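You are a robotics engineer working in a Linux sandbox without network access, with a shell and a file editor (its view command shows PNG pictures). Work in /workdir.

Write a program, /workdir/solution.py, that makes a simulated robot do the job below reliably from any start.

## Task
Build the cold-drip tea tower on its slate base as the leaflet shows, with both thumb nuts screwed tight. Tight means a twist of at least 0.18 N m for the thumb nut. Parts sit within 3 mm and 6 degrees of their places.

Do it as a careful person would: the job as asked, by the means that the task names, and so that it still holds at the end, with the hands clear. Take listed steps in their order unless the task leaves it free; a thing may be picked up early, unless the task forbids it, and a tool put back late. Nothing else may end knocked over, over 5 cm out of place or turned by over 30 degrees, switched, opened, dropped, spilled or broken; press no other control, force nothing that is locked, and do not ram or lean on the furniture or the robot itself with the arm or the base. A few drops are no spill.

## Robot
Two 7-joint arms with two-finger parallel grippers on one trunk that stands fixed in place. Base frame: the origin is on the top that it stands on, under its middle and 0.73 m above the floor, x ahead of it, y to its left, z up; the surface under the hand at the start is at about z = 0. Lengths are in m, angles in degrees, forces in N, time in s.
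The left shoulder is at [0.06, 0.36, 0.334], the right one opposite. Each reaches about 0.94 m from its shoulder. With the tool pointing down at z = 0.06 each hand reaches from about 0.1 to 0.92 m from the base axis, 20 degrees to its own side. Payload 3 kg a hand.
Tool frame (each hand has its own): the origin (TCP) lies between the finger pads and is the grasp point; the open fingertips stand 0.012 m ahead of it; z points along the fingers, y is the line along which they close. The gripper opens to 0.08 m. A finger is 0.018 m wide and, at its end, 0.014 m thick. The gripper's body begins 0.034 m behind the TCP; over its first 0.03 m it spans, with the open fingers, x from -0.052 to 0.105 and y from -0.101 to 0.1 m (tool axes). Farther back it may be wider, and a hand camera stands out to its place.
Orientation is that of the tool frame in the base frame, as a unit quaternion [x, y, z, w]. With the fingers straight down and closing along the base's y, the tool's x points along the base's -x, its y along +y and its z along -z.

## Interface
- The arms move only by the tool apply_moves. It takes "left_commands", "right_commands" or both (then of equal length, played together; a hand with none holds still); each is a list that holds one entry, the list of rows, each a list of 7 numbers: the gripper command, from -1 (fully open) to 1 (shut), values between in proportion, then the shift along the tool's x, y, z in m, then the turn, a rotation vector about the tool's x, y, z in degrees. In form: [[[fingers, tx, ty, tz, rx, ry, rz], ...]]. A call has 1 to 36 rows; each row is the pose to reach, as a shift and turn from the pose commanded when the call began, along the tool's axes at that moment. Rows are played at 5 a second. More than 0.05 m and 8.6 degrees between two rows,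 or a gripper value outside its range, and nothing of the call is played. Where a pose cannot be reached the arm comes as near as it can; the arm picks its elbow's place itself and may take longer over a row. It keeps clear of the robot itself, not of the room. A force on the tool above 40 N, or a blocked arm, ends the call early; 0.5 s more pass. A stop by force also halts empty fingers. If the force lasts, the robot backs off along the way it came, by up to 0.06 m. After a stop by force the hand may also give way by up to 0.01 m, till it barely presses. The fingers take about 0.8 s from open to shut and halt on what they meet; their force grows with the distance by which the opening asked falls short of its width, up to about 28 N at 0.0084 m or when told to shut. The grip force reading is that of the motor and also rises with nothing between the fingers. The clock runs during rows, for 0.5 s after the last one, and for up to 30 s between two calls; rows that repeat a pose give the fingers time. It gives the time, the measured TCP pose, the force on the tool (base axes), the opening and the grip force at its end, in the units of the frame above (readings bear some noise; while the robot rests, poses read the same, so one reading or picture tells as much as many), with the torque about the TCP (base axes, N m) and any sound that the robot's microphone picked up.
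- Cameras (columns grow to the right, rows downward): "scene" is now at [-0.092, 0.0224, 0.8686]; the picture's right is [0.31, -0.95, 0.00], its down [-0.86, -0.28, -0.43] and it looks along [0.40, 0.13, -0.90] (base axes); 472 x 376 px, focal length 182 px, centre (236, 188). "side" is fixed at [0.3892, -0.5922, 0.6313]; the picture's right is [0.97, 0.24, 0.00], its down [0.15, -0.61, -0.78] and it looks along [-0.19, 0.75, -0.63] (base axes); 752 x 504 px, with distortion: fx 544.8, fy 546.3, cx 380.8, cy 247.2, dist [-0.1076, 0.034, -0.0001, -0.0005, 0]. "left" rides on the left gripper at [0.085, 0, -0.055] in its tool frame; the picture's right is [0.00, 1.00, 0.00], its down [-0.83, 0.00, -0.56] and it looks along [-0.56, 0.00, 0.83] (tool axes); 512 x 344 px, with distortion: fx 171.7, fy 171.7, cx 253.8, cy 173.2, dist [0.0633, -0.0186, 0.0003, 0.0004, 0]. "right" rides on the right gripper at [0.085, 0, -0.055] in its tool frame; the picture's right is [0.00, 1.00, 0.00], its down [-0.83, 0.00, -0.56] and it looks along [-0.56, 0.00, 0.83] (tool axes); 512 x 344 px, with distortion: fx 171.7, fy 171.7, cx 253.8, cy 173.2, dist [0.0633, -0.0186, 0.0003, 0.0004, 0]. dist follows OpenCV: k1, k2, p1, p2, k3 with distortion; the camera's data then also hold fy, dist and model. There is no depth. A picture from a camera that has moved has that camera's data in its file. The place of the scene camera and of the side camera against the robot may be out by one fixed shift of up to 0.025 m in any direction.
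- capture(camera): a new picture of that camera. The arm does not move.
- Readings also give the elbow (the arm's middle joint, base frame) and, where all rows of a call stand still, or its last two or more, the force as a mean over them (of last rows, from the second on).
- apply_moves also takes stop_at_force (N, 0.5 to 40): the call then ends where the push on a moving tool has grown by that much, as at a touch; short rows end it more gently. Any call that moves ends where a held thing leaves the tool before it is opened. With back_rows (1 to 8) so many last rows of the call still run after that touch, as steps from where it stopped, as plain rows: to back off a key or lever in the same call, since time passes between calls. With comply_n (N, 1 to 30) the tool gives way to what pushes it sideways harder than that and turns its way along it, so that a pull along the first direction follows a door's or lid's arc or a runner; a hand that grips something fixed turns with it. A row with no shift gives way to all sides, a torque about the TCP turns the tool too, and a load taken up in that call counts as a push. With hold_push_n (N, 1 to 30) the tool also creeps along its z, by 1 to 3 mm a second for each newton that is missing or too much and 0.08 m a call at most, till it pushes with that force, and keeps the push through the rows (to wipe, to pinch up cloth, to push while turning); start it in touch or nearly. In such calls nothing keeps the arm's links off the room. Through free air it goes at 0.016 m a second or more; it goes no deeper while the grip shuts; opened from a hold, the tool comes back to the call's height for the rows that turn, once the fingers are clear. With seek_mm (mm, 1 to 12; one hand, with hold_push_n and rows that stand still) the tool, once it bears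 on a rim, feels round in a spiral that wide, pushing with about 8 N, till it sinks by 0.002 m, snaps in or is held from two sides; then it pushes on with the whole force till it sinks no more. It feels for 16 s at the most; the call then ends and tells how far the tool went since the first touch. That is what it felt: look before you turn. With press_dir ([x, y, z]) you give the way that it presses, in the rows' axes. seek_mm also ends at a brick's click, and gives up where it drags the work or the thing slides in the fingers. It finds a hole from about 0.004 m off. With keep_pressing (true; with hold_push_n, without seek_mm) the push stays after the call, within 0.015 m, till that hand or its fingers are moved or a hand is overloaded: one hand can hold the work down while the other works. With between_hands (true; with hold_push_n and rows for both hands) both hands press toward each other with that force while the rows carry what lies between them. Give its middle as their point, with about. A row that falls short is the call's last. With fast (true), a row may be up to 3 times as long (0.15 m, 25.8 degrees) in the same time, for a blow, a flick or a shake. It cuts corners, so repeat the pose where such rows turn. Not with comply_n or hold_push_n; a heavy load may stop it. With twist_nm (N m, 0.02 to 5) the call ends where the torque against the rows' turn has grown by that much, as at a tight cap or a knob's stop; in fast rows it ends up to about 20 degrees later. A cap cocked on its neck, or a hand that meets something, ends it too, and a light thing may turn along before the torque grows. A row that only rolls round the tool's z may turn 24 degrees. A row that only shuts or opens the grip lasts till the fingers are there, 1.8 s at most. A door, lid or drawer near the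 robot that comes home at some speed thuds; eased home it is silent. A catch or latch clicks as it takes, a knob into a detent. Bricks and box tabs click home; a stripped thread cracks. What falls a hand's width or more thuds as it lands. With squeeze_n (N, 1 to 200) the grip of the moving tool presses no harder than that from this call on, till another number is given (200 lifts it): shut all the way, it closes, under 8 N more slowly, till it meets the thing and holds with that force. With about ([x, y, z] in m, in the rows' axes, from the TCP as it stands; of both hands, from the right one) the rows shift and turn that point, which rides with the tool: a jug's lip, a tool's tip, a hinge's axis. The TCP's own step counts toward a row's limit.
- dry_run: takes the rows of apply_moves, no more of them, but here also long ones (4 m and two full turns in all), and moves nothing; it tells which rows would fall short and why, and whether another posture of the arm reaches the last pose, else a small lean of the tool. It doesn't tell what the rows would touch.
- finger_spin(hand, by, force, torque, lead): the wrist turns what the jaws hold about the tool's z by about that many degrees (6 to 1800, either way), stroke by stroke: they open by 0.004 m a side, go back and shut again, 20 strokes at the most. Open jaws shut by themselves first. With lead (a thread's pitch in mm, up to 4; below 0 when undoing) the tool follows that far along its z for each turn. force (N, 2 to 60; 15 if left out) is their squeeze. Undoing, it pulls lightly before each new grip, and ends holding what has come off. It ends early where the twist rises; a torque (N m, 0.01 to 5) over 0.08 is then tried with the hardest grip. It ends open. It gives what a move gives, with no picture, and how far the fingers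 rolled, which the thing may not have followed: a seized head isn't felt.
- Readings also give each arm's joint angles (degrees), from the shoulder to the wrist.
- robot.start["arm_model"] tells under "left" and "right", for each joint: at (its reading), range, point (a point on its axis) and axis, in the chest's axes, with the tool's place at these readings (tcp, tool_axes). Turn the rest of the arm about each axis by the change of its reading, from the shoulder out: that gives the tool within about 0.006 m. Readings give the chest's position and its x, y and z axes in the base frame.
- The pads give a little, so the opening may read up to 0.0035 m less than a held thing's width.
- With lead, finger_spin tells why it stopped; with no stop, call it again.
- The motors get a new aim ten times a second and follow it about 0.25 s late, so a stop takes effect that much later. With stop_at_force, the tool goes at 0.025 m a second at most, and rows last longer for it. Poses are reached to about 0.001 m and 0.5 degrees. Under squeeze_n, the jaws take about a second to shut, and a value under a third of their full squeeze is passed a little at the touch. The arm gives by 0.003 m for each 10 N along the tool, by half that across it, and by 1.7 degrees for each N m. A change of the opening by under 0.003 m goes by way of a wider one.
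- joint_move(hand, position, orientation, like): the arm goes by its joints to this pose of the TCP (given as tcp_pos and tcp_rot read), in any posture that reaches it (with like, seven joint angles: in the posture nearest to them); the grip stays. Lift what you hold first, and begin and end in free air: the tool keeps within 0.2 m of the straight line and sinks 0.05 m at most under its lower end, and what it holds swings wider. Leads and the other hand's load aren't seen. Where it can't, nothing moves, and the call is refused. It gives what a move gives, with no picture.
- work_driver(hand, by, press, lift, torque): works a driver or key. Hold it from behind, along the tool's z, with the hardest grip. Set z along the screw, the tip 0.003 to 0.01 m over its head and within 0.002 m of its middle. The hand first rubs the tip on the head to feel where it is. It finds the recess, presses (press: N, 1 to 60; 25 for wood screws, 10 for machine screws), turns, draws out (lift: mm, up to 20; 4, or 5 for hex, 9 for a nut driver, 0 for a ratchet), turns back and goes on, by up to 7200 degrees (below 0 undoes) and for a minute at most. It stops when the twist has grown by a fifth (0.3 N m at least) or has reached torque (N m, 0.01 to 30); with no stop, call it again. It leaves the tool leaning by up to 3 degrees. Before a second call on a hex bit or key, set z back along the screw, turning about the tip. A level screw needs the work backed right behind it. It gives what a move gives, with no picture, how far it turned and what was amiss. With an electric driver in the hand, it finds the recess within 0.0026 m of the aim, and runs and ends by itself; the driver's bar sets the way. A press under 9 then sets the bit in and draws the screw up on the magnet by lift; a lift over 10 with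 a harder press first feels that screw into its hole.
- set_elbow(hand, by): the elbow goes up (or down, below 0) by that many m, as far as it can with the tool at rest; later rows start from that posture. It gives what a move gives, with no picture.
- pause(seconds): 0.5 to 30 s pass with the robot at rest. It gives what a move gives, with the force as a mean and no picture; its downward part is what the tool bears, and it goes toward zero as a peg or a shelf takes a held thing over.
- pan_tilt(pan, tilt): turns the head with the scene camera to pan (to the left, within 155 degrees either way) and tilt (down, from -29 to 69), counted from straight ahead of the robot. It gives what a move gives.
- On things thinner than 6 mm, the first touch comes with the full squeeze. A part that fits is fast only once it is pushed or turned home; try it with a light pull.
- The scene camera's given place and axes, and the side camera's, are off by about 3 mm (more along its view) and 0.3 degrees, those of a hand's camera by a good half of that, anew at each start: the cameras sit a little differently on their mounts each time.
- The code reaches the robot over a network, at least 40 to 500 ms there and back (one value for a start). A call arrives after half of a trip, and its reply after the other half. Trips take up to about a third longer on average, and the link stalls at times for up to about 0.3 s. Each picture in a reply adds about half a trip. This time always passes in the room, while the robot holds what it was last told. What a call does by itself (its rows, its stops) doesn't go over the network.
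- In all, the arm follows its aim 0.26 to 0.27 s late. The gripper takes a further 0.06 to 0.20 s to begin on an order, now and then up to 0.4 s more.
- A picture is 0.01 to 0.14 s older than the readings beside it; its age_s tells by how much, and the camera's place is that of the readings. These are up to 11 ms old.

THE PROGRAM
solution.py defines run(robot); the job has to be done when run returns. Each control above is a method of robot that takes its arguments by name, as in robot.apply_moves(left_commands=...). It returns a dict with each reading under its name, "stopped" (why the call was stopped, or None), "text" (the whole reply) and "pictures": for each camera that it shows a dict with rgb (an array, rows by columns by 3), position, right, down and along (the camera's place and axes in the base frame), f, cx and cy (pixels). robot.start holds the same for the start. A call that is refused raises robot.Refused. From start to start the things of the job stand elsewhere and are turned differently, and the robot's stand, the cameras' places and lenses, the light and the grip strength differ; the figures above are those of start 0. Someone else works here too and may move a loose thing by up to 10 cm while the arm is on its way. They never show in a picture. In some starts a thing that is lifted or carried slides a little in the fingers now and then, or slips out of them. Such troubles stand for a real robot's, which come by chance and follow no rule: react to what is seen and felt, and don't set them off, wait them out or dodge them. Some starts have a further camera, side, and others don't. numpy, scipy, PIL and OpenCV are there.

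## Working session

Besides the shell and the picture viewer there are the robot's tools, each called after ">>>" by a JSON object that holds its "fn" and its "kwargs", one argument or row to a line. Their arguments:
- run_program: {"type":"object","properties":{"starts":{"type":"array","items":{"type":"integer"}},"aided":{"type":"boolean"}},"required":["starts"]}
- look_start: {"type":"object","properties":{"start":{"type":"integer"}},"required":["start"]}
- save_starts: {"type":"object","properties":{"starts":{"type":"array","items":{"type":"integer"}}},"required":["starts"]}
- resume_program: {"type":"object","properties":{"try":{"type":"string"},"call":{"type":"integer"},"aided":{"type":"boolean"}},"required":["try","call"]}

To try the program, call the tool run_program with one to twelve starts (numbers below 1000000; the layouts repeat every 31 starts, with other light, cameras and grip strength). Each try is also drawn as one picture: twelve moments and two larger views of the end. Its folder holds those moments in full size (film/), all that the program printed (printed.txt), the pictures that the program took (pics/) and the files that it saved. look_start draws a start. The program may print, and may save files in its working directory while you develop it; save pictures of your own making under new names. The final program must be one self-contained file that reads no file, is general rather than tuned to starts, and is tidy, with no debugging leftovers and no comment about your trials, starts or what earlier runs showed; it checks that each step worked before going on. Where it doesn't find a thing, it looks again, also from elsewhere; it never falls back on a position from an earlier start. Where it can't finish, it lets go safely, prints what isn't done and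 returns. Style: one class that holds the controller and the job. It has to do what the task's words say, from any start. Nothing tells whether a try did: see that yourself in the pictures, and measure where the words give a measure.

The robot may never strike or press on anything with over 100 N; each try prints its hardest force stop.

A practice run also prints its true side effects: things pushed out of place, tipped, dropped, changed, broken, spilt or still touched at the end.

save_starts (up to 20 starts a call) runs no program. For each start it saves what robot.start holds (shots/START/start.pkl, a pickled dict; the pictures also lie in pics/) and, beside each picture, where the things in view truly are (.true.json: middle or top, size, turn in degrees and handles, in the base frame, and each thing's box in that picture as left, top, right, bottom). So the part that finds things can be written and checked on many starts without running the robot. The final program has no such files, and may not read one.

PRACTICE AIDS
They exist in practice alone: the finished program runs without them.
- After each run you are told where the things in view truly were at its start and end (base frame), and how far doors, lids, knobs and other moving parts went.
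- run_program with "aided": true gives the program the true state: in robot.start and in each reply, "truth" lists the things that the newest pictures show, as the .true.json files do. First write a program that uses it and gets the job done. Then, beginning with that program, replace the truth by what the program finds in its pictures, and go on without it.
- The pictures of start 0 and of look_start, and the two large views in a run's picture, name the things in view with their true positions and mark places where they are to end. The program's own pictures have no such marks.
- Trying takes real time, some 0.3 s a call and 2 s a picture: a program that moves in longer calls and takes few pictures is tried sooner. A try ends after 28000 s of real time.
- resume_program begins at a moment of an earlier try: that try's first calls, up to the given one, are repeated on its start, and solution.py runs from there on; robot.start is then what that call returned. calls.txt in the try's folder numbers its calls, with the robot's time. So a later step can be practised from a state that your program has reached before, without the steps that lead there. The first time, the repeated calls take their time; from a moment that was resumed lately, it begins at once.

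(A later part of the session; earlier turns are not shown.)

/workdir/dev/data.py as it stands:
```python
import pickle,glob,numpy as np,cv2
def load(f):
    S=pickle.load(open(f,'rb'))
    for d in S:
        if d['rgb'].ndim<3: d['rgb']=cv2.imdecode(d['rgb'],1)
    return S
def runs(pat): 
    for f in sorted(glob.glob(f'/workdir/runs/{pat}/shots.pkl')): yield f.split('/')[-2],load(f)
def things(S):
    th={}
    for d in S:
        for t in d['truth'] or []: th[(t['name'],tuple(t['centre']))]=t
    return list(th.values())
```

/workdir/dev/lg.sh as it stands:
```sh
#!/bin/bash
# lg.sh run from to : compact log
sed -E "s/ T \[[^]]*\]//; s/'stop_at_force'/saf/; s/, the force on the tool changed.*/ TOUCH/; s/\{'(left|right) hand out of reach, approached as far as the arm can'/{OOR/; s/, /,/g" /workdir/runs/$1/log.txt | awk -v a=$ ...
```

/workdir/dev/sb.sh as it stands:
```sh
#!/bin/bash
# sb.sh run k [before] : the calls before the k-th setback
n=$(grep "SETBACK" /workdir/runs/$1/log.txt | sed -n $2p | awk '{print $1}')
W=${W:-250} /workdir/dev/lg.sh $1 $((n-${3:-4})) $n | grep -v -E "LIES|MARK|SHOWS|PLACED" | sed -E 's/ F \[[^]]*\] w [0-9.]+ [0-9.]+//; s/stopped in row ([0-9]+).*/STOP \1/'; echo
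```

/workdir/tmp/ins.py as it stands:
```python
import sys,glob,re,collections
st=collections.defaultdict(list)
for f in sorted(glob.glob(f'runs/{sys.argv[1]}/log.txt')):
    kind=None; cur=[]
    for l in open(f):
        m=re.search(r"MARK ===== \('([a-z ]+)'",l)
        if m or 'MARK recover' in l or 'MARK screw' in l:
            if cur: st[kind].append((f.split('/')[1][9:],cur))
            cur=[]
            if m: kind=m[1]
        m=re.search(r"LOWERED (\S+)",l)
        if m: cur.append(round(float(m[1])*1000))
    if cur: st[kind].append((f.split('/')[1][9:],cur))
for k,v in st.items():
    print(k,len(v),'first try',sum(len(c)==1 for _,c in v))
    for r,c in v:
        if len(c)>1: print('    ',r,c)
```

```bash
cd /workdir && ls runs | tail -30; W=230 dev/lg.sh 030_start59 193 260
```

```text
021_start11
021_start2
021_start3
021_start4
021_start5
021_start6
021_start7
021_start8
021_start9
022_start0
023_start6
024_start4
024_start8
025_start24
026_start24
027_start4
028_start8
029_start8
030_start37
030_start38
030_start39
030_start41
030_start52
030_start53
030_start55
030_start57
030_start58
030_start59
030_start60
030_start61
 193  506.4 PLACED pillar [0.8,-1.0] [0.02,0.11] tilt 0 yaw 99.0 -89.0
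 193  506.4 SHOWS pillar 0.8197 [ 0.3626 -0.6864 -1.0494]
 193  506.4 MARK ===== ('pillar',0.07,0.139,0.02)
 193  506.4 PLAN right lean 0 yaws 110.0 0.0 relay None at [370.8,349.2] 0
 194  510.1     r 11r  p [367.8,347.6,186.6] [110.1,0.1] F [0.8,-0.5,0.3] w 0.046 0.0 q [64,51,4,62,-4,67,-42]  
 195  511.2     r joint_move  p [370.7,349.8,190.1] [110.0,0.0] F [0.2,0.3,-0.1] w 0.046 0.0 q [65,52,2,60,-1,68,-43]  
 196  511.2 SEEN pillar 0.012 0.9153 0.7851
 196  511.2 FIND pillar True moved [2.3,-0.6] err [1.0,0.6] z [0.0,0.09] tilt 0
 197  513.5     r 5r  p [372.2,348.2,120.3] [110.0,0.1] F [-1.0,-1.0,-0.2] w 0.046 0.0 q [65,57,2,62,-2,61,-43]  
 198  513.5 SEEN pillar 0.012 0.9984 0.7836
 198  513.5 FIND pillar True moved [-0.2,0.4] err [0.8,1.0] z [0.0,0.09] tilt 0
 199  515.1     r 1r  p [371.8,348.4,119.2] [110.0,0.0] F [0.4,0.2,-0.1] w 0.046 0.1 q [65,57,2,62,-2,61,-43]  
 200  517.9     r 10r {saf: 3} p [372.1,348.7,89.6] [110.0,0.0] F [0.5,-0.6,0.8] w 0.046 0.1 q [65,60,2,61,-2,59,-43]  
 201  518.9     r 1r  p [372.2,348.6,89.7] [110.0,0.0] F [-0.3,0.3,0.6] w 0.046 0.0 q [65,60,2,61,-2,59,-43]  
 202  520.9     r 1r {'squeeze_n': 200} p [372.2,348.6,89.7] [110.0,0.0] F [0.5,0.2,-0.4] w 0.0257 28.8 q [65,60,2,61,-2,59,-43]  
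 204  523.6     r 7r  p [372.7,348.5,188.9] [110.0,0.0] F [-0.4,-0.3,-0.3] w 0.0257 28.8 q [64,52,3,60,-2,68,-43]  
 205  527.5     r 15r  p [321.3,244.5,255.3] [91.7,0.2] F [-0.3,-0.8,-0.4] w 0.0257 29.2 q [67,23,-1,98,0,59,-25]  
 206  528.6     r joint_move  p [320.8,245.5,255.5] [91.7,0.2] F [0.6,-0.2,-1.0] w 0.0257 28.8 q [67,23,-1,98,0,59,-25]  
 207  528.6 BASEMET 0.4539
 207  528.6 BASE [0.3234,0.1763,91.6918] err [1.4,1.3] 0.7 z [0.0,0.139] tilt 0
 207  528.6 HOLD pillar met 0.91 change [0.3,-0.3,-0.2] [-0.0,-0.3,0.0] err [0.2,0.3,-0.2] tilt 0
 208  530.3     r 1r  p [321.1,246.9,255.1] [91.7,0.2] F [-1.1,0.5,0.6] w 0.0257 29.1 q [67,24,-1,98,0,59,-25]  
 209  531.5     r 2r  p [320.6,247.4,235.4] [91.7,0.2] F [0.6,0.2,0.1] w 0.0257 28.7 q [67,25,0,99,0,57,-25]  
 210  531.5 BASEMET 0.4822
 210  531.5 BASE [0.3236,0.1765,92.0326] err [1.6,1.5] 1.0 z [0.0,0.139] tilt 0
 210  531.5 HOLD pillar met 0.93 change [-0.2,0.1,1.2] [0.0,0.1,-0.0] err [0.2,0.3,-0.5] tilt 0
 211  533.1     r 1r  p [320.6,247.3,233.8] [91.7,0.2] F [0.9,-0.2,0.5] w 0.0257 29.0 q [67,25,0,99,0,56,-25]  
 212  535.6     r 8r {saf: 2} p [321.0,246.3,218.9] [91.7,0.2] F [-0.3,0.0,0.0] w 0.0257 29.1 q [67,26,0,100,0,55,-25]  
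 213  541.8     r 27r {saf: 10} p [320.5,245.9,116.2] [91.7,0.2] F [0.6,-2.7,1.7] w 0.0256 29.0 q [66,35,1,102,-1,44,-24]  
 214  543.0     r 6r {saf: 4} p [320.4,245.9,115.1] [91.7,0.3] F [0.1,-2.2,-0.8] w 0.0256 29.2 q [66,35,1,102,-1,44,-24] stopped in row 2 (right hand): the force on the tool changed by as much as was asked; the comma 
 215  544.2     r 7r {saf: 4} p [320.6,246.0,114.8] [91.7,0.3] F [-0.6,-5.6,1.6] w 0.0256 28.9 q [66,35,1,102,-1,44,-24] stopped in row 2 (right hand): the force on the tool changed by as much as was asked; the comma 
 215  544.2 LOWERED 0.006 [0. 0. 0.]
 216  544.2 HOLD pillar met 0.72 change [1.2,-0.2,-1.2] [-0.0,-0.5,-0.0] err [0.1,0.6,1.0] tilt 1
 217  547.4     r 9r  p [320.3,248.2,237.5] [91.7,0.2] F [0.4,-0.2,0.1] w 0.0256 28.6 q [65,25,2,98,-1,57,-24]  
 218  548.4     r 1r  p [320.4,248.4,237.4] [91.6,0.7] F [-0.4,0.2,-0.2] w 0.0256 28.8 q [65,25,2,98,-2,58,-24]  
 219  548.4 BASEMET 0.4843
 219  548.4 BASE [0.3235,0.1784,91.7037] err [1.5,2.4] 0.7 z [0.0,0.139] tilt 0
 219  548.4 HOLD pillar met 0.89 change [-3.4,0.2,0.4] [0.0,1.5,-0.0] err [0.3,2.5,0.4] tilt 2
 220  550.0     r 1r  p [321.0,250.4,235.6] [91.6,-0.5] F [0.2,0.1,-0.9] w 0.0256 28.9 q [65,25,2,99,-1,56,-24]  
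 221  551.9     r 8r {saf: 2} p [321.3,251.2,227.9] [91.6,-0.5] F [0.4,0.3,-0.3] w 0.0256 28.8 q [65,26,2,99,-1,55,-24] stopped in row 6 (right hand): the force on the tool changed by as much as was asked; the comma 
 221  551.9 LOWERED 0.1182 [ 0.1624 -0.1804  0.    ]
 222  553.0     r 1r  p [321.5,250.1,238.0] [91.6,-0.5] F [-0.7,-0.1,-0.8] w 0.0256 29.0 q [65,25,2,98,-1,56,-24]  
 223  554.0     r 1r  p [319.8,249.5,237.0] [91.6,-0.9] F [0.7,-0.9,-0.7] w 0.0256 29.0 q [65,24,2,99,-1,55,-24]  
 224  554.0 BASEMET 0.4767
 224  554.0 BASE [0.3234,0.1782,91.578] err [1.4,2.2] 0.6 z [0.0,0.139] tilt 0
 224  554.0 HOLD pillar met 0.92 change [-2.1,-0.1,-0.1] [-0.0,1.0,-0.0] err [0.3,1.6,0.3] tilt 1
 225  555.7     r 1r  p [320.6,250.1,236.5] [91.7,-1.9] F [-0.4,0.9,-0.1] w 0.0256 29.2 q [64,24,3,100,0,54,-25]  
 226  558.1     r 8r {saf: 2} p [320.9,248.2,222.3] [91.7,-1.9] F [0.4,-0.2,-1.0] w 0.0256 28.4 q [64,25,3,101,0,52,-25]  
 227  563.5     r 27r {saf: 10} p [320.7,248.1,137.9] [91.7,-1.9] F [0.0,-2.9,-1.3] w 0.0256 28.7 q [64,32,3,103,-1,43,-24] stopped in row 23 (right hand): the force on the tool changed by as much as was asked; the comm 
 228  564.7     r 18r {saf: 4} p [320.7,248.2,137.8] [91.7,-1.8] F [-0.3,-5.7,1.6] w 0.0256 29.2 q [64,32,3,103,-1,43,-24] stopped in row 2 (right hand): the force on the tool changed by as much as was asked; the comma 
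 229  566.2     r 17r {saf: 4} p [320.8,248.2,137.4] [91.7,-2.0] F [-0.6,-1.3,-0.1] w 0.0256 29.3 q [64,32,3,103,-1,43,-24] stopped in row 3 (right hand): the force on the tool changed by as much as was asked; the comma 
 229  566.2 LOWERED 0.0275 [0.1297 0.9191 0.    ]
 230  568.4     r 7r  p [320.9,249.5,237.5] [91.7,-2.0] F [0.0,0.2,0.3] w 0.0256 28.6 q [63,24,4,100,-1,54,-24]  
 231  569.5     r 1r  p [320.6,250.7,237.1] [91.7,-1.5] F [0.0,-0.3,-0.7] w 0.0256 28.4 q [63,24,4,99,-2,55,-24]  
 232  569.5 BASEMET 0.5077
 232  569.5 BASE [0.3238,0.1788,91.8378] err [1.8,1.8] 0.8 z [0.0,0.139] tilt 0
 232  569.5 HOLD pillar met 0.94 change [-1.7,-0.0,1.2] [-0.1,1.1,-0.0] err [0.5,0.9,-0.7] tilt 2
 233  571.1     r 1r  p [320.9,249.7,236.5] [91.7,-2.8] F [1.1,-0.2,0.1] w 0.0256 29.1 q [63,24,4,101,-1,53,-24]  
 234  573.1     r 8r {saf: 2} p [321.3,249.5,226.9] [91.7,-2.8] F [0.7,-0.2,-0.5] w 0.0256 29.0 q [62,25,5,101,-1,52,-24] stopped in row 6 (right hand): the force on the tool changed by as much as was asked; the comma 
 234  573.1 LOWERED 0.1182 [ 0.1927 -1.28    0.    ]
 235  574.1     r 1r  p [320.5,250.8,234.4] [91.7,-2.8] F [-0.7,0.2,0.4] w 0.0256 28.8 q [63,24,5,101,-1,53,-24]  
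 236  575.1     r 1r  p [321.1,252.1,234.7] [91.7,-2.8] F [0.4,-0.3,-0.4] w 0.0256 29.3 q [63,24,5,100,-1,53,-24]  
 237  575.1 BASEMET 0.497
 237  575.1 BASE [0.3235,0.1785,91.6816] err [1.5,1.5] 0.7 z [0.0,0.139] tilt 0
 237  575.1 HOLD pillar met 0.95 change [-0.9,-0.1,-0.1] [-0.1,0.4,0.0] err [0.9,0.4,1.0] tilt 1
 238  576.8     r 1r  p [320.0,251.2,235.1] [91.7,-3.2] F [0.3,0.7,-0.7] w 0.0256 29.3 q [62,24,5,101,-1,52,-24]  
 239  578.7     r 8r {saf: 2} p [319.9,251.0,228.2] [91.7,-3.1] F [0.0,-0.4,-0.7] w 0.0256 28.9 q [62,24,5,101,-1,52,-24] stopped in row 5 (right hand): the force on the tool changed by as much as was asked; the comma 
 239  578.7 LOWERED 0.1194 [-0.3373 -0.1964  0.5   ]
 240  579.7     r 1r  p [319.7,251.0,235.7] [91.7,-3.1] F [-0.6,-0.1,-0.5] w 0.0256 28.6 q [62,24,5,101,-1,52,-24]  
 241  580.7     r 1r  p [321.0,250.4,237.5] [91.7,-3.1] F [0.0,0.7,-0.3] w 0.0256 28.9 q [62,24,5,101,-1,53,-24]  
 242  580.7 BASEMET 0.4649
 242  580.7 BASE [0.3233,0.1786,91.6126] err [1.3,1.6] 0.6 z [0.0,0.139] tilt 0
 242  580.7 HOLD pillar met 0.94 change [0.2,-0.2,-0.5] [-0.0,-0.0,-0.0] err [0.7,-0.6,1.7] tilt 1
 243  582.4     r 1r  p [321.1,250.4,236.3] [91.7,-3.1] F [0.5,0.5,-1.1] w 0.0256 28.6 q [62,24,5,101,-1,52,-24]  
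 244  584.4     r 8r {saf: 2} p [320.3,251.3,228.0] [91.7,-3.1] F [-0.5,0.1,-0.4] w 0.0256 29.2 q [62,25,5,101,-1,52,-24] stopped in row 6 (right hand): the force on the tool changed by as much as was asked; the comma 
 244  584.4 LOWERED 0.1187 [ 0.6622 -0.1657 -0.5   ]
 245  585.4     r 1r  p [320.5,250.9,237.2] [91.7,-3.1] F [0.1,0.3,-0.7] w 0.0256 29.1 q [62,24,5,101,-1,53,-24]  
 246  586.4     r 1r  p [320.8,250.3,237.1] [91.7,-3.1] F [0.0,0.2,-0.4] w 0.0256 29.3 q [62,24,5,101,-1,52,-24]  
 247  586.4 BASEMET 0.5027
 247  586.4 BASE [0.3235,0.1787,91.7] err [1.5,1.7] 0.7 z [0.0,0.139] tilt 0
 247  586.4 HOLD pillar met 0.94 change [-0.3,-0.0,0.0] [-0.0,0.2,-0.0] err [0.6,-0.6,0.8] tilt 1
 248  588.1     r 1r  p [323.1,250.4,236.1] [91.7,-3.1] F [-0.1,0.0,0.3] w 0.0256 29.1 q [62,24,5,101,-1,52,-25]  
 249  590.0     r 8r {saf: 2} p [322.2,250.0,227.7] [91.7,-3.1] F [-0.1,0.5,-0.6] w 0.0256 28.8 q [62,25,5,101,-1,52,-25] stopped in row 6 (right hand): the force on the tool changed by as much as was asked; the comma 
 249  590.0 LOWERED 0.1184 [1.2479 0.3504 0.5   ]
 250  591.1     r 1r  p [322.2,249.9,236.2] [91.7,-3.1] F [0.8,-0.2,-0.1] w 0.0256 28.3 q [62,24,5,101,-1,52,-24]  
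 251  592.1     r 1r  p [320.9,250.4,235.6] [91.7,-3.7] F [0.4,0.2,0.1] w 0.0256 29.3 q [62,24,6,101,-1,52,-25]  
 252  592.1 BASEMET 0.5041
 252  592.1 BASE [0.3234,0.1787,91.6689] err [1.4,1.7] 0.7 z [0.0,0.139] tilt 0
 252  592.1 HOLD pillar met 0.94 change [-0.3,0.2,0.0] [0.0,0.2,0.0] err [0.5,-0.2,0.3] tilt 1
 253  593.8     r 1r  p [320.9,250.4,235.7] [91.7,-3.7] F [0.2,0.4,-0.4] w 0.0256 29.1 q [62,24,6,101,-1,52,-25]  
 254  595.7     r 8r {saf: 2} p [320.4,249.9,227.8] [91.7,-3.7] F [0.2,0.9,0.1] w 0.0256 28.9 q [62,24,6,102,-1,51,-25] stopped in row 6 (right hand): the force on the tool changed by as much as was asked; the comma 
 254  595.7 LOWERED 0.1185 [-0.9223 -0.7128 -0.5   ]
 255  596.8     r 1r  p [320.5,250.3,237.3] [91.7,-3.7] F [0.2,-0.4,1.1] w 0.0256 29.0 q [61,24,6,101,-1,52,-25]  
 256  597.8     r 1r  p [321.5,250.5,237.0] [91.7,-3.7] F [0.1,-0.2,-0.1] w 0.0256 28.8 q [61,24,6,101,-1,52,-25]  
 257  597.8 BASEMET 0.4831
 257  597.8 BASE [0.3233,0.1788,91.5699] err [1.3,1.8] 0.6 z [0.0,0.139] tilt 0
 257  597.8 HOLD pillar met 0.94 change [-0.1,-0.1,0.0] [-0.1,0.2,0.0] err [0.8,-0.3,0.7] tilt 1
 258  599.5     r 1r  p [321.6,252.0,235.9] [91.7,-3.7] F [-0.8,0.2,-0.6] w 0.0256 28.7 q [61,24,6,101,-1,52,-25]  
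 259  601.3     r 8r {saf: 2} p [319.6,252.2,228.7] [91.7,-3.7] F [0.1,-0.5,0.0] w 0.0256 29.3 q [62,24,6,101,-1,51,-24] stopped in row 5 (right hand): the force on the tool changed by as much as was asked; the comma 
 259  601.3 LOWERED 0.1194 [-0.4014  2.0041  0.    ]
 260  602.4     r 1r  p [320.0,252.3,236.1] [91.7,-3.7] F [0.1,0.3,0.2] w 0.0256 29.0 q [61,24,6,101,-1,52,-24]  
```

```bash
cd /workdir && python3 tmp/ins.py '030_*'; grep -h SETBACK runs/030_*/log.txt -H | sed 's/runs.030_//; s/.log.txt//' | cut -c1-170
```

```text
carafe 12 first try 12
pillar 24 first try 15
     37 [118, 60, 117, 0]
     38 [118, 118, 1]
     39 [117, 8, 1]
     52 [118, 0]
     53 [4, 30, 124, 5, 91, 96, 124]
     57 [118, 118, 1]
     59 [6, 118, 28, 118, 119, 119, 118, 118, 119, 118, 118, 120, 120, 118, 120, 120, 120, 120, 118, 119, 120, 117]
     60 [117, 0]
     61 [119, 118, 0]
yoke 10 first try 7
     39 [24, 29, 0]
     55 [28, 0]
     60 [28, 0]
thumb nut 17 first try 10
     39 [6, 8, 0]
     39 [6, 8, 1]
     41 [6, 6, 0]
     52 [6, 8, 0]
     55 [6, 7, 8, 1]
     57 [6, 0]
     60 [6, 7, 0]
leaf chamber 8 first try 2
     37 [18, 19, 0]
     39 [18, 19, 0]
     52 [19, 19, 20, 19, 19, 19, 20, 0]
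     53 [18, 18, 0]
     57 [19, 20, 18, 20, 19, 20, 19, 20, 0]
     60 [19, 18, 20, 19, 20, 19, 20, 18, 20, 20, 18, 0]
filter 8 first try 8
drip valve 12 first try 7
     53 [13, 13, 13, 13, 13, 13, 13, 13, 13, 13, 13, 13, 13, 13, 13, 13, 13, 13, 13, 13, 13]
     53 [13, 12, 13, 13, 13, 12, 12, 13, 12, 12, 12, 12, 12, 12, 13, 12, 12, 12, 12, 12, 12]
     53 [13, 13, 13, 13, 13, 13, 13, 13, 13, 13, 13, 13, 13, 13, 13, 13, 13, 13, 13, 13, 13]
     53 [13, 13, 13, 13, 13, 13, 13, 13, 13, 13, 13, 13, 13, 13, 13, 13, 13, 13, 13, 13, 13]
     53 [13, 13, 13, 13, 13, 13, 13, 13, 13, 13, 13, 13, 13, 13, 13, 13, 13, 13, 13, 13, 13]
water globe 7 first try 7
lid 8 first try 7
     38 [6, 6, 6, 6, 5, 6, 6, 4, 6, 5, 5, 4, 5, 5, 5, 5, 5, 5, 5, 4, 5]
start37:  59  150.0 SETBACK the carafe is not where it was
start37: 469 1107.2 SETBACK the left hand did not get through: no way
start37: 534 1291.3 SETBACK the left hand did not get through: no way
start38: 568 1376.4 SETBACK the lid did not go in
start41:  80  215.5 SETBACK the carafe slipped out of the fingers
start41: 368 1049.1 SETBACK the left hand did not get through: no way
start41: 400 1147.3 SETBACK the leaf chamber is not where it was
start41: 498 1443.6 SETBACK the left hand did not get through: not there
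start41: 532 1551.7 SETBACK the leaf chamber is not where it was
start41: 567 1663.2 SETBACK the left hand did not get through: no way
start41: 686 1976.2 SETBACK the drip valve slipped out of the fingers
start41: 746 2143.7 SETBACK the drip valve slipped out of the fingers
start52: 148  343.5 SETBACK the yoke slipped out of the fingers
start52: 301  829.4 SETBACK the thumb nut is not where it was
start52: 337  921.4 SETBACK the thumb nut is not where it seemed to be
start52: 535 1445.4 SETBACK the left hand did not get through: not there
start52: 566 1544.5 SETBACK the left hand did not get through: not there
start52: 591 1612.3 SETBACK the right hand did not get through: not there
start53: 191  362.9 SETBACK the pillar did not go in
start53: 244  476.0 SETBACK the pillar slipped out of the fingers
start53: 309  644.7 SETBACK the pillar is not where it was
start53: 360  792.1 SETBACK the pillar slipped out of the fingers
start53: 434  944.5 SETBACK the pillar slipped out of the fingers
start53: 776 1866.5 SETBACK the drip valve slipped out of the fingers
start53: 965 2145.6 SETBACK the drip valve did not go in
start53:1159 2446.7 SETBACK the drip valve did not go in
start53:1206 2576.7 SETBACK the drip valve is not where it seemed to be
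start53:1390 2833.7 SETBACK the drip valve did not go in
start53:1584 3127.9 SETBACK the drip valve did not go in
start53:1778 3422.9 SETBACK the drip valve did not go in
start55: 274  687.2 SETBACK the thumb nut was in the fingers' way
start55: 317  788.3 SETBACK the thumb nut was in the fingers' way
start55: 360  889.0 SETBACK the thumb nut was in the fingers' way
start55: 403  989.9 SETBACK the thumb nut was in the fingers' way
start55: 446 1090.5 SETBACK the thumb nut was in the fingers' way
start55: 489 1191.2 SETBACK the thumb nut was in the fingers' way
start55: 532 1291.9 SETBACK the thumb nut was in the fingers' way
start58: 134  311.9 SETBACK the pillar slipped out of the fingers
start58: 181  435.1 SETBACK the right hand did not get through: not there
start58: 184  441.6 SETBACK the right hand did not get through: not there
start58: 186  445.5 SETBACK the right hand did not get through: not there
start58: 188  449.4 SETBACK the right hand did not get through: not there
start58: 190  455.1 SETBACK the right hand did not get through: not there
start58: 192  460.4 SETBACK the right hand did not get through: not there
start59:  83  229.9 SETBACK the carafe slipped out of the fingers
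start59: 325  676.4 SETBACK the pillar did not go in
start59: 333  696.0 SETBACK the right hand did not get through: no way
start59: 334  697.4 SETBACK the right hand did not get through: no way
start59: 335  698.7 SETBACK the right hand did not get through: no way
start59: 336  700.0 SETBACK the right hand did not get through: no way
start59: 336  700.0 SETBACK the right hand did not get through: no way
start59: 336  700.0 SETBACK the right hand did not get through: no way
start61: 164  361.7 SETBACK the right hand did not get through: not there
start61: 190  442.6 SETBACK the thumb nut is out of reach
start61: 216  516.8 SETBACK the thumb nut is out of reach
start61: 242  592.6 SETBACK the thumb nut is out of reach
start61: 268  667.3 SETBACK the thumb nut is out of reach
start61: 294  742.7 SETBACK the thumb nut is out of reach
start61: 320  818.1 SETBACK the thumb nut is out of reach
```

```bash
cd /workdir && OMP_NUM_THREADS=1 python3 tmp/oor.py '0[23]*' | cut -c1-200
```

```text
021_start1 459 r 5r [93.4, 207.8, 115.0] [-29.9, 14.9] robot's body 0.007 | stand 14 s19 b58 | mast 63 s6 b9| other 54 b15 o0
021_start1 461 r 1r [93.4, 208.1, 113.9] [-30.0, 14.9] robot's body 0.004 | stand 13 s19 b58 | mast 63 s6 b9| other 54 b15 o0
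021_start6 464 r 5r [216.9, 288.6, 112.0] [100.0, -15.2] robot's body 0.01 | stand 13 s19 b44 | mast 126 s10 b5| other 49 b13 o0
021_start6 497 r 5r [217.7, 289.3, 127.1] [-99.9, 24.9] robot's body 0.011 | stand 14 s19 b31 | mast 115 s5 b9| other 54 b16 o0
021_start6 638 l 5r [54.4, -196.6, 113.4] [40.0, 15.0] robot's body 0.012 | stand 12 s24 b45 | mast 52 s5 b11| other 70 b16 o1
021_start6 663 l 5r [55.5, -197.5, 113.7] [-139.8, -15.4] robot's body 0.012 | stand -2 s9 b7 | mast -2 s9 b7| other 70 b15 o1
021_start6 691 l 5r [55.0, -199.8, 119.9] [30.0, 35.0] robot's body 0.006 | stand -6 s10 b6 | mast -6 s10 b6| other 77 b63 o0
021_start6 692 l 5r [54.9, -199.7, 119.8] [30.0, 35.0] robot's body 0.013 | stand -6 s10 b6 | mast -6 s10 b6| other 77 b63 o0
021_start6 722 l 20r [58.3, -9.8, 140.4] [-129.8, -0.0] robot's body 0.009 | stand -0 s4 b17 | mast -0 s4 b17| other 197 b12 o2
030_start37 477 l 15r [55.3, -196.4, 220.8] [-90.2, 0.0] other arm 0.005 | stand 45 s21 b61 | mast 81 s10 b7| other -0 b12 o2
030_start38 572 l 16r [105.3, -235.7, 76.7] [-109.8, -24.9] robot's body 0.005 | stand 20 s24 b59 | mast 63 s4 b11| other 106 b13 o1
030_start38 575 l 7r [103.1, -234.5, 56.1] [-109.8, -24.9] robot's body 0.005 | stand 16 s24 b61 | mast 49 s1 b10| other 115 b12 o1
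030_start41 491 l 36r [-27.7, 199.1, 459.0] [-104.3, 42.2] robot's body 0.012 | stand 3 s11 b12 | mast 3 s11 b12| other 253 b12 o4
030_start52 534 l 5r [174.9, -276.0, 95.7] [-130.1, -15.0] robot's body 0.006 | stand 26 s24 b59 | mast 127 s10 b4| other 44 b12 o1
030_start52 536 l 17r [175.0, -274.4, 229.1] [-130.0, -15.0] other arm 0.011 | stand 42 s21 b59 | mast 154 s10 b7| other 12 b61 o1
030_start52 563 l 29r [173.5, -277.7, 162.8] [-9.9, 60.0] robot's body 0.009 | stand 17 s24 b66 | mast 228 s1 b58| other 34 b63 o1
030_start52 565 l 10r [171.4, -254.9, 140.7] [-9.9, 59.9] robot's body 0.008 | stand 14 s24 b66 | mast 164 s8 b4| other 61 b63 o1
030_start52 567 l 14r [171.5, -254.5, 258.1] [-9.9, 59.8] other arm 0.01 | stand 47 s21 b66 | mast 173 s9 b4| other 5 b45 o1
030_start52 589 r 13r [178.6, -270.1, 143.1] [-7.5, 58.6] robot's body 0.012 | stand 15 s24 b66 | mast 216 s1 b58| other 460 b9 o3
030_start52 652 l 33r [174.5, -276.8, 214.5] [-170.0, -24.8] other arm 0.006 | stand 49 s21 b61 | mast 153 s10 b4| other 15 b23 o1
030_start58 175 r 36r [236.6, 369.0, 341.5] [-28.1, 34.7] other arm 0.023 | stand 56 s8 b5 | mast 56 s8 b5| other 16 b9 o3
030_start58 180 r 12r [245.3, 404.5, 267.9] [-28.5, 35.0] other arm 0.015 | stand 88 s16 b45 | mast 140 s8 b5| other 19 b63 o0
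030_start58 183 r 36r [241.6, 388.3, 340.6] [-28.5, 35.0] other arm 0.014 | stand 100 s16 b66 | mast 148 s9 b5| other 28 b66 o0
030_start61 163 r 5r [57.3, 225.8, 88.7] [110.2, -24.7] robot's body 0.012 | stand 13 s6 b9 | mast 13 s6 b9| other 101 b13 o1
0 [0.0, 0.0, 0.0, 0.0, 0.0, 0.055, 0.0, 0.09]; 1 [-0.02, 0.0, 0.0, 0.09, 0.03, 0.0, 0.08, 0.11]; 2 [-0.026, 0.0, 0.0, 0.0, 0.0, 0.025, 0.1, 0.15]; 3 [-0.034, 0.0, 0.0, 0.0, 0.0, 0.025, 0.15, 0.2]; 4 [
[(0, (0, 0, -0.065, 0, 0.066)), (1, (0, 0, 0.065, 0, 0.066)), (2, (2, 0, 0, -0.2, 0.066)), (3, (2, 0, 0, -0.1, 0.066)), (4, (3, 0, -0.05, 0, 0.068)), (5, (3, 0, 0.05, 0, 0.068)), (6, (4, 0, 0, -0.3, 0
```

```bash
cd /workdir && for k in 2 3; do dev/sb.sh 030_start37 $k 5; done; for k in 2 3 4 5 6; do dev/sb.sh 030_start41 $k 5; done
```

```text
 464 1099.2     l 1r  p [55.4,-196.5,25.4] [-89.7,-0.0] q [88,33,2,124,-3,23,3]  
 465 1100.3     l 1r {'squeeze_n': 200} p [55.4,-196.6,25.6] [-90.0,0.0] q [88,33,2,124,-3,23,3]  
 467 1102.5     l 7r  p [55.9,-197.0,124.7] [-90.0,0.0] q [88,20,2,126,-2,34,2]  
 468 1104.8     l joint_move  p [54.6,-196.1,125.8] [-90.2,0.0] q [88,20,2,126,-2,34,2]  
 469 1107.2     l joint_move  p [54.7,-196.1,125.7] [-90.0,0.0] q [88,20,2,126,-2,34,2]  
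 469 1107.2 SETBACK the left hand did not get through: no way

 529 1283.3     l 1r  p [55.7,-196.9,25.9] [-90.2,0.1] q [88,33,2,124,-3,23,3]  
 530 1284.4     l 1r {'squeeze_n': 200} p [55.7,-197.0,26.1] [-90.2,0.1] q [88,33,2,124,-3,23,3]  
 532 1286.5     l 7r  p [56.3,-196.0,123.7] [-90.0,0.1] q [86,20,4,126,-3,34,2]  
 533 1289.0     l joint_move  p [56.5,-196.3,125.5] [-90.2,0.1] q [86,20,4,126,-3,34,2]  
 534 1291.3     l joint_move  p [56.5,-196.3,125.4] [-90.2,0.1] q [86,20,4,126,-3,34,2]  
 534 1291.3 SETBACK the left hand did not get through: no way

 363 1023.9 PLAN left lean 45 yaws 230.0 None relay [array([0.38,0.18,0.  ]),0,45,np.float64(280.0)] at [-10.0,197.8] 0
 364 1034.2     r 36r  p [375.4,-698.3,311.8] [2.4,-0.1] q [-76,-15,28,136,8,57,-56]  
 365 1039.3     r 21r  p [-47.1,-781.6,359.4] [-104.3,-0.2] q [-112,-21,7,137,3,64,-2]  
 366 1040.6     r joint_move  p [-49.8,-780.1,360.2] [-104.8,-0.2] q [-103,-21,-2,137,0,64,1]  
 367 1045.2     l joint_move  p [-50.2,779.5,360.1] [104.4,-0.0] q [-101,-21,-3,137,-2,64,1]  
 368 1049.1     l joint_move  p [-50.2,779.5,360.1] [104.4,-0.0] q [-101,-21,-3,137,-2,64,1]  
 368 1049.1 SETBACK the left hand did not get through: no way

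 395 1133.9     l 36r  p [266.6,193.7,420.2] [-3.6,36.3] q [-34,-48,44,132,27,123,-7]  
 396 1141.6     l 30r  p [-9.4,198.0,156.9] [-60.0,55.0] q [43,-16,48,165,32,82,4]  
 397 1144.2     l joint_move  p [-10.1,197.8,157.9] [-60.0,55.0] q [90,-11,-2,166,24,78,12]  
 398 1144.2 SEEN leaf chamber 0.012 0.4967 0.3342
 398 1144.2 FIND leaf chamber True moved [-1.8,-0.9] err [0.3,-0.1] z [0.0,0.068] tilt 0
 399 1147.3     l 5r  p [-11.4,197.3,88.0] [-60.0,55.1] q [66,6,24,164,26,63,8]  
 400 1147.3 SEEN leaf chamber 0.012 0.3292 0.3342
 400 1147.3 SEEN leaf chamber 0.13 0.3231 0.3196
 400 1147.3 FIND leaf chamber False moved [0.0,0.0] err [0.3,-0.1] z [0.0,0.068] tilt 0
 400 1147.3 SETBACK the leaf chamber is not where it was

 493 1433.8     l 19r  p [-29.5,200.9,460.0] [-105.0,42.1] q [112,-40,0,136,6,126,9]  {OOR: "row 3 (row 3: the arm would meet the robot's body; short by 0.009 m and 3.0 degrees)"}
 494 1434.9     l joint_move  p [-29.5,200.8,460.0] [-105.0,42.2] q [112,-40,0,136,6,126,9]  
 494 1434.9 EXAMINED leaf chamber 0 [-0.013   0.1975 -0.1916] err [-1.0,0.5] z [0.0,0.068] tilt 0
 494 1434.9 PLAN left lean 45 yaws 210.0 None relay [array([0.38,0.18,0.  ]),0,45,np.float64(280.0)] at [-13.0,197.5] 0
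 495 1439.2     l 22r  p [-29.5,200.8,460.0] [-105.7,42.1] q [112,-39,0,136,6,126,8]  {OOR: "row 1 (row 1: the arm would meet the robot's body; short by 0.001 m and 3.0 degrees)"}
 496 1440.3     l joint_move  p [-29.5,200.8,460.0] [-105.7,42.1] q [112,-39,0,136,6,126,8]  
 497 1442.5     l 20r  p [-29.5,200.8,460.0] [-105.7,42.1] q [112,-39,0,136,6,126,8]  {OOR: "row 1 (row 1: the arm would meet the robot's body; short by 0.004 m and 4.0 degrees)"}
 498 1443.6     l joint_move  p [-29.5,200.8,460.0] [-105.7,42.1] q [112,-39,0,136,6,126,8]  
 498 1443.6 SETBACK the left hand did not get through: not there

 527 1538.0     l 36r  p [266.3,191.8,420.1] [-3.7,36.0] q [-33,-48,44,132,27,122,-6]  
 528 1546.3     l 30r  p [-13.0,198.0,159.0] [-60.0,55.0] q [53,-14,39,165,30,82,6]  
 529 1548.5     l joint_move  p [-13.1,197.3,158.1] [-59.9,55.0] q [94,-11,-5,166,24,77,13]  
 530 1548.5 SEEN leaf chamber 0.012 0.4363 0.3599
 530 1548.5 FIND leaf chamber True moved [1.4,-0.7] err [0.4,-0.2] z [0.0,0.068] tilt 0
 531 1551.7     l 5r  p [-11.7,197.0,87.9] [-60.0,55.1] q [58,6,31,164,24,63,9]  
 532 1551.7 SEEN leaf chamber 0.012 0.2891 0.3338
 532 1551.7 SEEN leaf chamber 0.13 0.2877 0.3282
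 532 1551.7 FIND leaf chamber False moved [0.0,0.0] err [0.4,-0.2] z [0.0,0.068] tilt 0
 532 1551.7 SETBACK the leaf chamber is not where it was

 562 1639.3     r 36r  p [389.1,-674.6,307.9] [-71.7,6.9] q [12,-19,-54,133,-13,65,38]  
 563 1645.0     r 20r  p [-48.3,-780.9,360.9] [-104.5,0.0] q [-34,-45,-58,134,-38,78,32]  
 564 1646.9     r joint_move  p [-49.4,-780.1,359.7] [-104.8,0.2] q [-64,-26,-36,136,-16,67,14]  
 565 1649.0     r joint_move  p [-49.8,-780.2,360.0] [-104.8,0.1] q [-102,-21,-3,136,-1,64,1]  
 566 1656.7     l joint_move  p [-49.7,779.9,359.5] [104.5,-0.2] q [-101,-21,-3,137,-1,64,1]  
 567 1663.2     l joint_move  p [-49.7,779.9,359.5] [104.5,-0.2] q [-101,-21,-3,137,-1,64,1]  
 567 1663.2 SETBACK the left hand did not get through: no way
```

```bash
cd /workdir && W=330 dev/lg.sh 030_start61 150 192 | sed -E 's/ F \[[^]]*\] w [0-9.]+ [0-9.]+//' | head -60; grep -n "dry_run" -r dev tmp/*.py | head
```

```text
 150  331.6     r 1r  p [239.8,107.3,179.3] [4.2,-0.0] q [76,6,-7,137,1,37,64]  
 151  332.9     r 2r  p [240.2,106.4,162.2] [4.2,-0.0] q [70,8,-1,137,0,35,64]  
 152  332.9 BASEMET 0.611
 152  332.9 BASE [0.2416,0.0755,5.8219] err [-0.4,-1.5] -0.2 z [0.0,0.139] tilt 0
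 152  332.9 HOLD yoke met 0.51 change [0.0,-0.9,-5.6] [-0.2,-0.5,-4.7] err [-1.4,0.3,5.4] tilt 0
 153  334.8     r 1r  p [237.0,107.3,166.8] [8.5,0.4] q [70,7,0,137,1,36,60]  
 154  337.3     r 8r {saf: 2} p [237.8,107.6,152.0] [8.6,0.3] q [70,9,0,137,1,34,60]  
 155  339.1     r 4r {saf: 10} p [237.0,107.7,136.7] [8.6,0.3] q [70,11,0,138,1,32,60]  
 156  341.2     r 6r {saf: 4} p [238.1,108.2,130.2] [8.6,0.3] q [69,12,0,137,1,31,60] stopped in row 5 (right hand): the force on the tool changed by as much as was asked; the comma 
 156  341.2 LOWERED -0.0002 [0. 0. 0.]
 157  343.1     r 1r  p [237.8,107.5,130.3] [8.6,0.3] q [69,12,0,138,1,31,60]  
 158  344.7     r 4r  p [236.9,106.8,189.2] [8.6,0.3] q [69,4,0,137,0,39,60]  
 159  344.7 PLACED yoke [0.0,-1.0] [0.11,0.124] tilt 0 yaw -174.0 6.0
 159  344.7 SHOWS yoke 0.7281 [ 0.5336 -0.2577 -0.2557]
 159  344.7 MARK ===== ('thumb nut',-0.07,0.139,0.131)
 159  344.7 PLAN right lean -25 yaws 110.0 140.0 relay None at [58.7,225.0] 0
 160  357.3     r 30r  p [57.5,224.1,120.6] [110.2,-24.8] q [73,23,20,133,29,2,-49]  
 161  358.5     r joint_move  p [58.7,224.8,119.0] [110.1,-24.7] q [73,23,20,133,29,2,-49]  
 162  358.5 SEEN thumb nut 0.012 0.9615 0.8696
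 162  358.5 FIND thumb nut True moved [-1.7,2.6] err [0.1,-1.4] z [0.0,0.021] tilt 0
 163  360.6     r 5r  p [57.3,225.8,88.7] [110.2,-24.7] q [72,28,21,132,29,-2,-50]  {OOR: "row 3 (row 3: the arm would meet the robot's body; short by 0.012 m and 0.0 degrees)"}
 164  361.7     r 3r  p [57.3,226.1,87.6] [110.2,-24.7] q [72,29,21,132,29,-2,-50]  {OOR: "row 1 (row 1: the arm would meet the robot's body; short by 0.012 m and 0.0 degrees)"}
 164  361.7 SETBACK the right hand did not get through: not there
 164  361.7 MARK recover
 165  366.0     r 17r  p [58.0,223.8,340.6] [110.0,-25.0] q [74,-4,15,129,18,32,-34]  
 166  375.7     r 36r  p [502.9,-578.4,348.6] [-18.0,-10.2] q [10,-18,-35,135,-12,50,0]  
 167  382.1     r 28r  p [-47.3,-779.7,361.7] [-104.5,-0.0] q [-43,-38,-53,135,-31,73,26]  
 168  384.1     r joint_move  p [-50.3,-780.1,359.7] [-104.7,0.1] q [-71,-24,-30,136,-13,66,11]  
 169  386.0     r joint_move  p [-49.8,-780.0,360.0] [-104.5,0.0] q [-101,-21,-3,136,-1,64,1]  
 170  392.4     l 27r  p [508.6,419.4,323.5] [0.2,34.1] q [-50,8,46,110,-8,98,-1]  
 171  394.8     l joint_move  p [509.4,419.9,326.6] [0.2,34.0] q [-8,6,2,110,-4,98,-5]  
 173  398.6     l 11r  p [289.8,449.2,327.9] [0.2,34.0] q [-10,-32,-4,148,-9,97,-11]  
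 174  399.9     l joint_move  p [289.6,450.1,326.7] [0.1,34.1] q [-16,-32,1,149,-8,96,-13]  
 176  405.0     l 18r  p [229.6,71.5,326.7] [-45.0,34.0] q [17,-18,36,134,13,96,1]  
 177  407.2     l joint_move  p [228.2,72.1,327.3] [-45.0,33.9] q [57,-15,-1,134,6,94,10]  
 179  411.5     l 13r  p [486.2,106.5,327.2] [-20.1,34.0] q [41,13,-13,100,7,101,6]  
 180  413.1     l joint_move  p [487.4,106.4,326.8] [-20.1,34.0] q [28,13,0,100,5,100,8]  
 182  421.9     l 36r  p [-28.7,785.3,360.6] [101.9,0.7] q [-45,-33,-50,135,-26,71,22]  
 183  423.5     l 3r  p [-49.2,779.6,360.5] [104.8,-0.0] q [-48,-34,-50,135,-27,71,23]  
 184  426.1     l joint_move  p [-50.2,780.2,359.8] [104.6,-0.2] q [-102,-21,-3,137,-1,64,1]  
 185  433.8     r 34r  p [490.0,-200.8,326.7] [-0.2,34.1] q [-38,10,57,110,3,96,21]  
 186  436.6     r joint_move  p [489.5,-200.4,326.5] [0.2,34.2] q [15,6,1,110,9,97,15]  
 188  440.9     r 13r  p [227.1,-123.1,326.3] [45.2,33.9] q [33,-24,17,141,8,96,0]  
 189  442.6     r joint_move  p [228.1,-122.1,326.7] [45.0,33.9] q [50,-22,2,141,4,95,6]  
 190  442.6 STOCK missing True leaflet [ 0.6313  0.1296 -0.0792] base [0.2416 0.0755 5.8219] [('drip valve',[355.8,-261.1],0),('leaf chamber',[227.8,471.2],0),('water globe',[458.5,-172.9],0),('lid',[458.5,-63.9],0),('filter',[479.9,141.7],0),('thumb nut',[57.1,227.6],0),('thumb nut',[341.8,-70.7],0)]
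 190  442.6 TRUTH []
 190  442.6 MARK ===== ('thumb nut',-0.07,0.139,0.131)
 190  442.6 SETBACK the thumb nut is out of reach
 190  442.6 MARK recover
 191  446.1     r 1r  p [227.9,-122.1,339.7] [45.0,33.9] q [50,-23,2,140,4,97,6]  
 192  454.6     r 36r  p [1.8,-785.1,359.7] [-98.2,1.6] q [-32,-40,-56,134,-33,76,28]  
dev/m_guard.py:9:            t=s.robot.dry_run(**{h+'_commands':[rows]})['text']
dev/m_api.py:15:                r = s.robot.dry_run(left_commands=[rows], **k); print({a: b for a, b in r.items() if a not in s.robot.start or a in ('text',)})
dev/m_guard2.py:12:                    t=s.robot.dry_run(**{h+'_commands':[rows]})['text']
```

```bash
cd /workdir && cat tmp/plan.py; cat dev/vis.py; cat dev/truth.py; ls dev tmp | head -120
```

```text
import sys; sys.path.insert(0,'dev')
from vis import *
from truth import layout
def setup(n):
    T=new(); L=layout(n)
    for t in L:
        k=NAME.get(t['name'],t['name']); sp=np.array([*t['centre'][:2],t['yaw']])
        if k=='leaflet': T.leaflet=sp+(0,0,90); T.leaflet[2]=(T.leaflet[2]+90)%180-90
        elif k=='base': T.base=sp
        else: T.loose.append(dict(kind=k,spot=sp*(1,1,k=='yoke'),tilt=0,unsure=False))
    return T
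if __name__=='__main__':
  for n in map(int,sys.argv[1:]):
    T=setup(n); out=[]; t0=time.time()
    for step in M.STEPS:
        ps=[p for p in T.loose if p['kind']==step[0]]
        if not ps: out.append(step[0]+':ABSENT'); T.built.append(step); continue
        part=min(ps,key=lambda p:np.linalg.norm(p['spot'][:2]-T.seat(step[1])[:2])); s=step[0].split()[-1][:4]+':'
        for _ in range(4):
            p=T.plan(part,step)
            if p is None: s+='FAIL'+str(part['spot']); break
            m=T.stance(p['hand'],step[0],p['hold'],p['lean'],part['spot'],(0,.1),T.surroundings(p['hand'],part))[0]
            s+=f"{p['hand'][0]}{p['lean'] or ''}"+(f"({m:.1f})" if m<1 else '')
            if p['relay'] is None:
                m=T.stance(p['hand'],step[0],p['hold'],p['lean'],T.seat(step[1]),(step[3],T.approach(step)),T.around_seat(p['hand'],part,step))[0]
                s+=(f"[{m:.1f}]" if m<1 else ''); break
            s+='>'; part['spot']=p['relay']['spot']
        out.append(s); T.loose=[o for o in T.loose if o is not part]; T.built.append(step)
    print(n,' '.join(out),f'{time.time()-t0:.0f}s',flush=True)
import sys,pickle,glob,types,time
sys.path[:0]=['/workdir/dev']
import numpy as np,cv2
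from data import *
M=types.ModuleType('M'); exec(compile(''.join(open(f).read() for f in sorted(glob.glob('/workdir/src/[a-z]_*.py'))),'built','exec'),M.__dict__)
np.set_printoptions(precision=2,suppress=True,linewidth=200)
NAME={'slate base':'base','globe lid':'lid'}
class R: start=pickle.load(open('/workdir/shots/0/start.pkl','rb'))
def new(): return M.TeaTower(R)
def dev(T,d): return T.develop(d['cam'],d,d[d['cam']+'_pose'],d[d['cam']+'_w'])
def place(t): return np.array([*t['centre'][:2],t['foot_top_z'][0]]),M.TeaTower.turn('z',np.radians(t['yaw']))
def overlay(T,shape,pl,view,size=400,reach=2,pad=8):
    e=T.edges(shape,pl,view,reach)
    if not len(e): return np.zeros((size,size,3),np.uint8)
    px=T.project(view,pl[0]+e[:,:3]@pl[1].T); c=(px.min(0)+px.max(0))/2; sc=size/((px.max(0)-px.min(0)).max()+2*pad)
    A=np.array([[-sc,0,size/2+sc*c[0]],[0,-sc,size/2+sc*c[1]]])
    im=cv2.warpAffine((255*(view['rgb'][:,:,::-1]/255)**.7*(0.6+0.4*view['free'][...,None])).astype(np.uint8),A,(size,size),flags=cv2.INTER_CUBIC)
    f=lambda p:tuple(np.round((A[:,:2]@p+A[:,2])*16).astype(int))
    for p,q,w in zip(px,e[:,3:5],e[:,7]):
        cv2.circle(im,f(p),20,(0,0,255),-1,cv2.LINE_AA,4)
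        if w>0.3: cv2.circle(im,f(q),18,(0,255,0),-1,cv2.LINE_AA,4)
    return im
def grid(ims,cols,out='/workdir/tmp/a.png'):
    ims=list(ims)
    while len(ims)%cols: ims.append(ims[0]*0)
    cv2.imwrite(out,np.vstack([np.hstack(ims[i:i+cols]) for i in range(0,len(ims),cols)]))
import pickle,json,glob,numpy as np
def layout(s):
    th={}
    for f in sorted(glob.glob(f'/workdir/shots/{s}/pics/*.true.json')):
        for t in json.load(open(f))['things']:
            th[(t['name'],tuple(t['centre']))]=t
    return list(th.values())
dev:
aided1.py
build.sh
close.py
data.py
ed.py
fake.py
geo.py
harness.py
lg.sh
lib0.py
m_api.py
m_closeups.py
m_drop.py
m_fine.py
m_guard.py
m_guard2.py
m_ins.py
m_nut.py
m_right.py
m_right2.py
motion.py
moves.py
pr.sh
res.sh
res2.sh
sb.sh
sheet.py
ss.py
survey1.py
truth.py
tune.py
vis.py

tmp:
a.png
b.png
basefit.py
c.png
col.py
d.png
det.py
e1.py
e10.py
e2.py
e3.py
e4.py
e5.py
e6.py
e7.py
e8.py
e9.py
fall.py
fall2.py
fall3.py
fall4.py
g1.py
g2.py
g3.py
g4.py
g5.py
g6.py
guard.py
guard2.py
ins.py
l1.png
lay.py
lefts.png
nut1.py
o.txt
oor.py
p1.txt
p2.txt
placed.py
plan.py
plan2.py
plan3.py
plan4.py
plan5.py
plan6.py
pr.py
rel.py
rel2.py
scenes.png
shapes.py
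shots.pkl
side0.png
side1.png
side2.png
sides.png
slides.py
src_0
src_1
src_2
src_3
state.py
sweep.py
t.py
```

```bash
cd /workdir && cat dev/m_guard2.py; cat tmp/guard2.py | head -40; ls runs | head -60 | tr '\n' ' '; python3 - <<'P'
import pickle
s=pickle.load(open('/workdir/shots/0/start.pkl','rb'))
print(s['arm_model']['left']['range'])
P
```

```text
class Main(Dev):
    def main(s):
        for hand in HANDS: s.rise(hand, max(0.36 - s.pose(hand)[0][2], 0))
        s.base=np.array([.258,.078,-9]); s.leaflet=np.array([.649,.063,1]); out=[]; c=np.array([.177,.394,0])
        for h,home,yaw0 in (('left',(.33,.42,.3),10),('right',(.3,.3,.3),10)):
            s.use(h); s.opening[h]=.046; s.travel(h,np.array(home),yaw0,35)
            for lean in (15,25,35,45,55,60):
                for yaw in range(-50,61,10):
                    R=s.attitude(yaw,lean); p,Q=s.pose(h); g=c+s.holds('thumb nut',lean)[0][0]
                    poses=[(g+(.1,0,.2),R)]+[(g+z*UP,R) for z in (.1,.07,.03,0)]
                    rows=[[-.15,*(Q.T@(a-p)).tolist(),*Rotation.from_matrix(Q.T@b).as_rotvec(degrees=True).tolist()] for a,b in poses]
                    t=s.robot.dry_run(**{h+'_commands':[rows]})['text']
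                    out.append((h,lean,yaw,t))
        pickle.dump(out,open('probe.pkl','wb'))
import sys,re; sys.path.insert(0,'dev')
from vis import *
o=pickle.load(open('runs/022_start0/probe.pkl','rb')); T=new()
pt,yw=T.parking('right'); parked=T.posture('right',pt[None],np.array([yw]),np.zeros(1))[0]
line=''; prev=None
for h,tag,c,ang,z,yaw,lean,r0,st,t in o:
    m=re.search(r'\(row (\d+): ([^;]*); short by (\S+) m',t)
    if (tag,ang,z)!=prev: print(line); line=f'{tag} {ang} z{z}: '; prev=(tag,ang,z)
    if not m: line+='free | '; continue
    row=int(m[1])
    if 'meet' not in m[2] or row<3: line+=f'x{row} {m[2][:12]} | '; continue
    r=r0-st*(row-2)+float(m[3]); u=np.array([np.cos(np.radians(ang)),np.sin(np.radians(ang)),0]); p=np.array([*c,z])+u*r
    q,room=T.posture(h,p[None],np.array([float(yaw)]),np.zeros(1)); S=T.robot_solids(h,parked); cs,rs=T.balls(h,q,.04); cs=cs[0]
    G=np.array([T.distance(cs[4:],[s])-rs[4:] for s in S]); i,j=np.unravel_index(G.argmin(),G.shape)
    line+=f'r{r*1000:.0f} g{G.min()*1000:.0f} s{i}b{j+4} | '
print(line)
002_start1 004_start0 005_start0 006_start11 007_start0 007_start1 007_start2 007_start3 007_start4 007_start5 008_start10 008_start13 008_start14 008_start16 008_start17 008_start19 008_start22 008_start24 008_start27 008_start30 008_start7 008_start9 009_start0 009_start11 009_start21 009_start27 009_start28 009_start4 010_start4 011_start11 012_start0 013_start0 013_start11 013_start28 013_start4 014_start0 014_start11 014_start28 014_start4 015_start28 016_start28 017_start28 018_start28 019_start28 020_start28 021_start0 021_start1 021_start10 021_start11 021_start2 021_start3 021_start4 021_start5 021_start6 021_start7 021_start8 021_start9 022_start0 023_start6 024_start4 [[-164.0, 164.0], [-99.0, 99.0], [-164.0,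 164.0], [6.0, 174.0], [-164.0, 164.0], [-33.0, 179.0], [-209.0, 119.0]]
```

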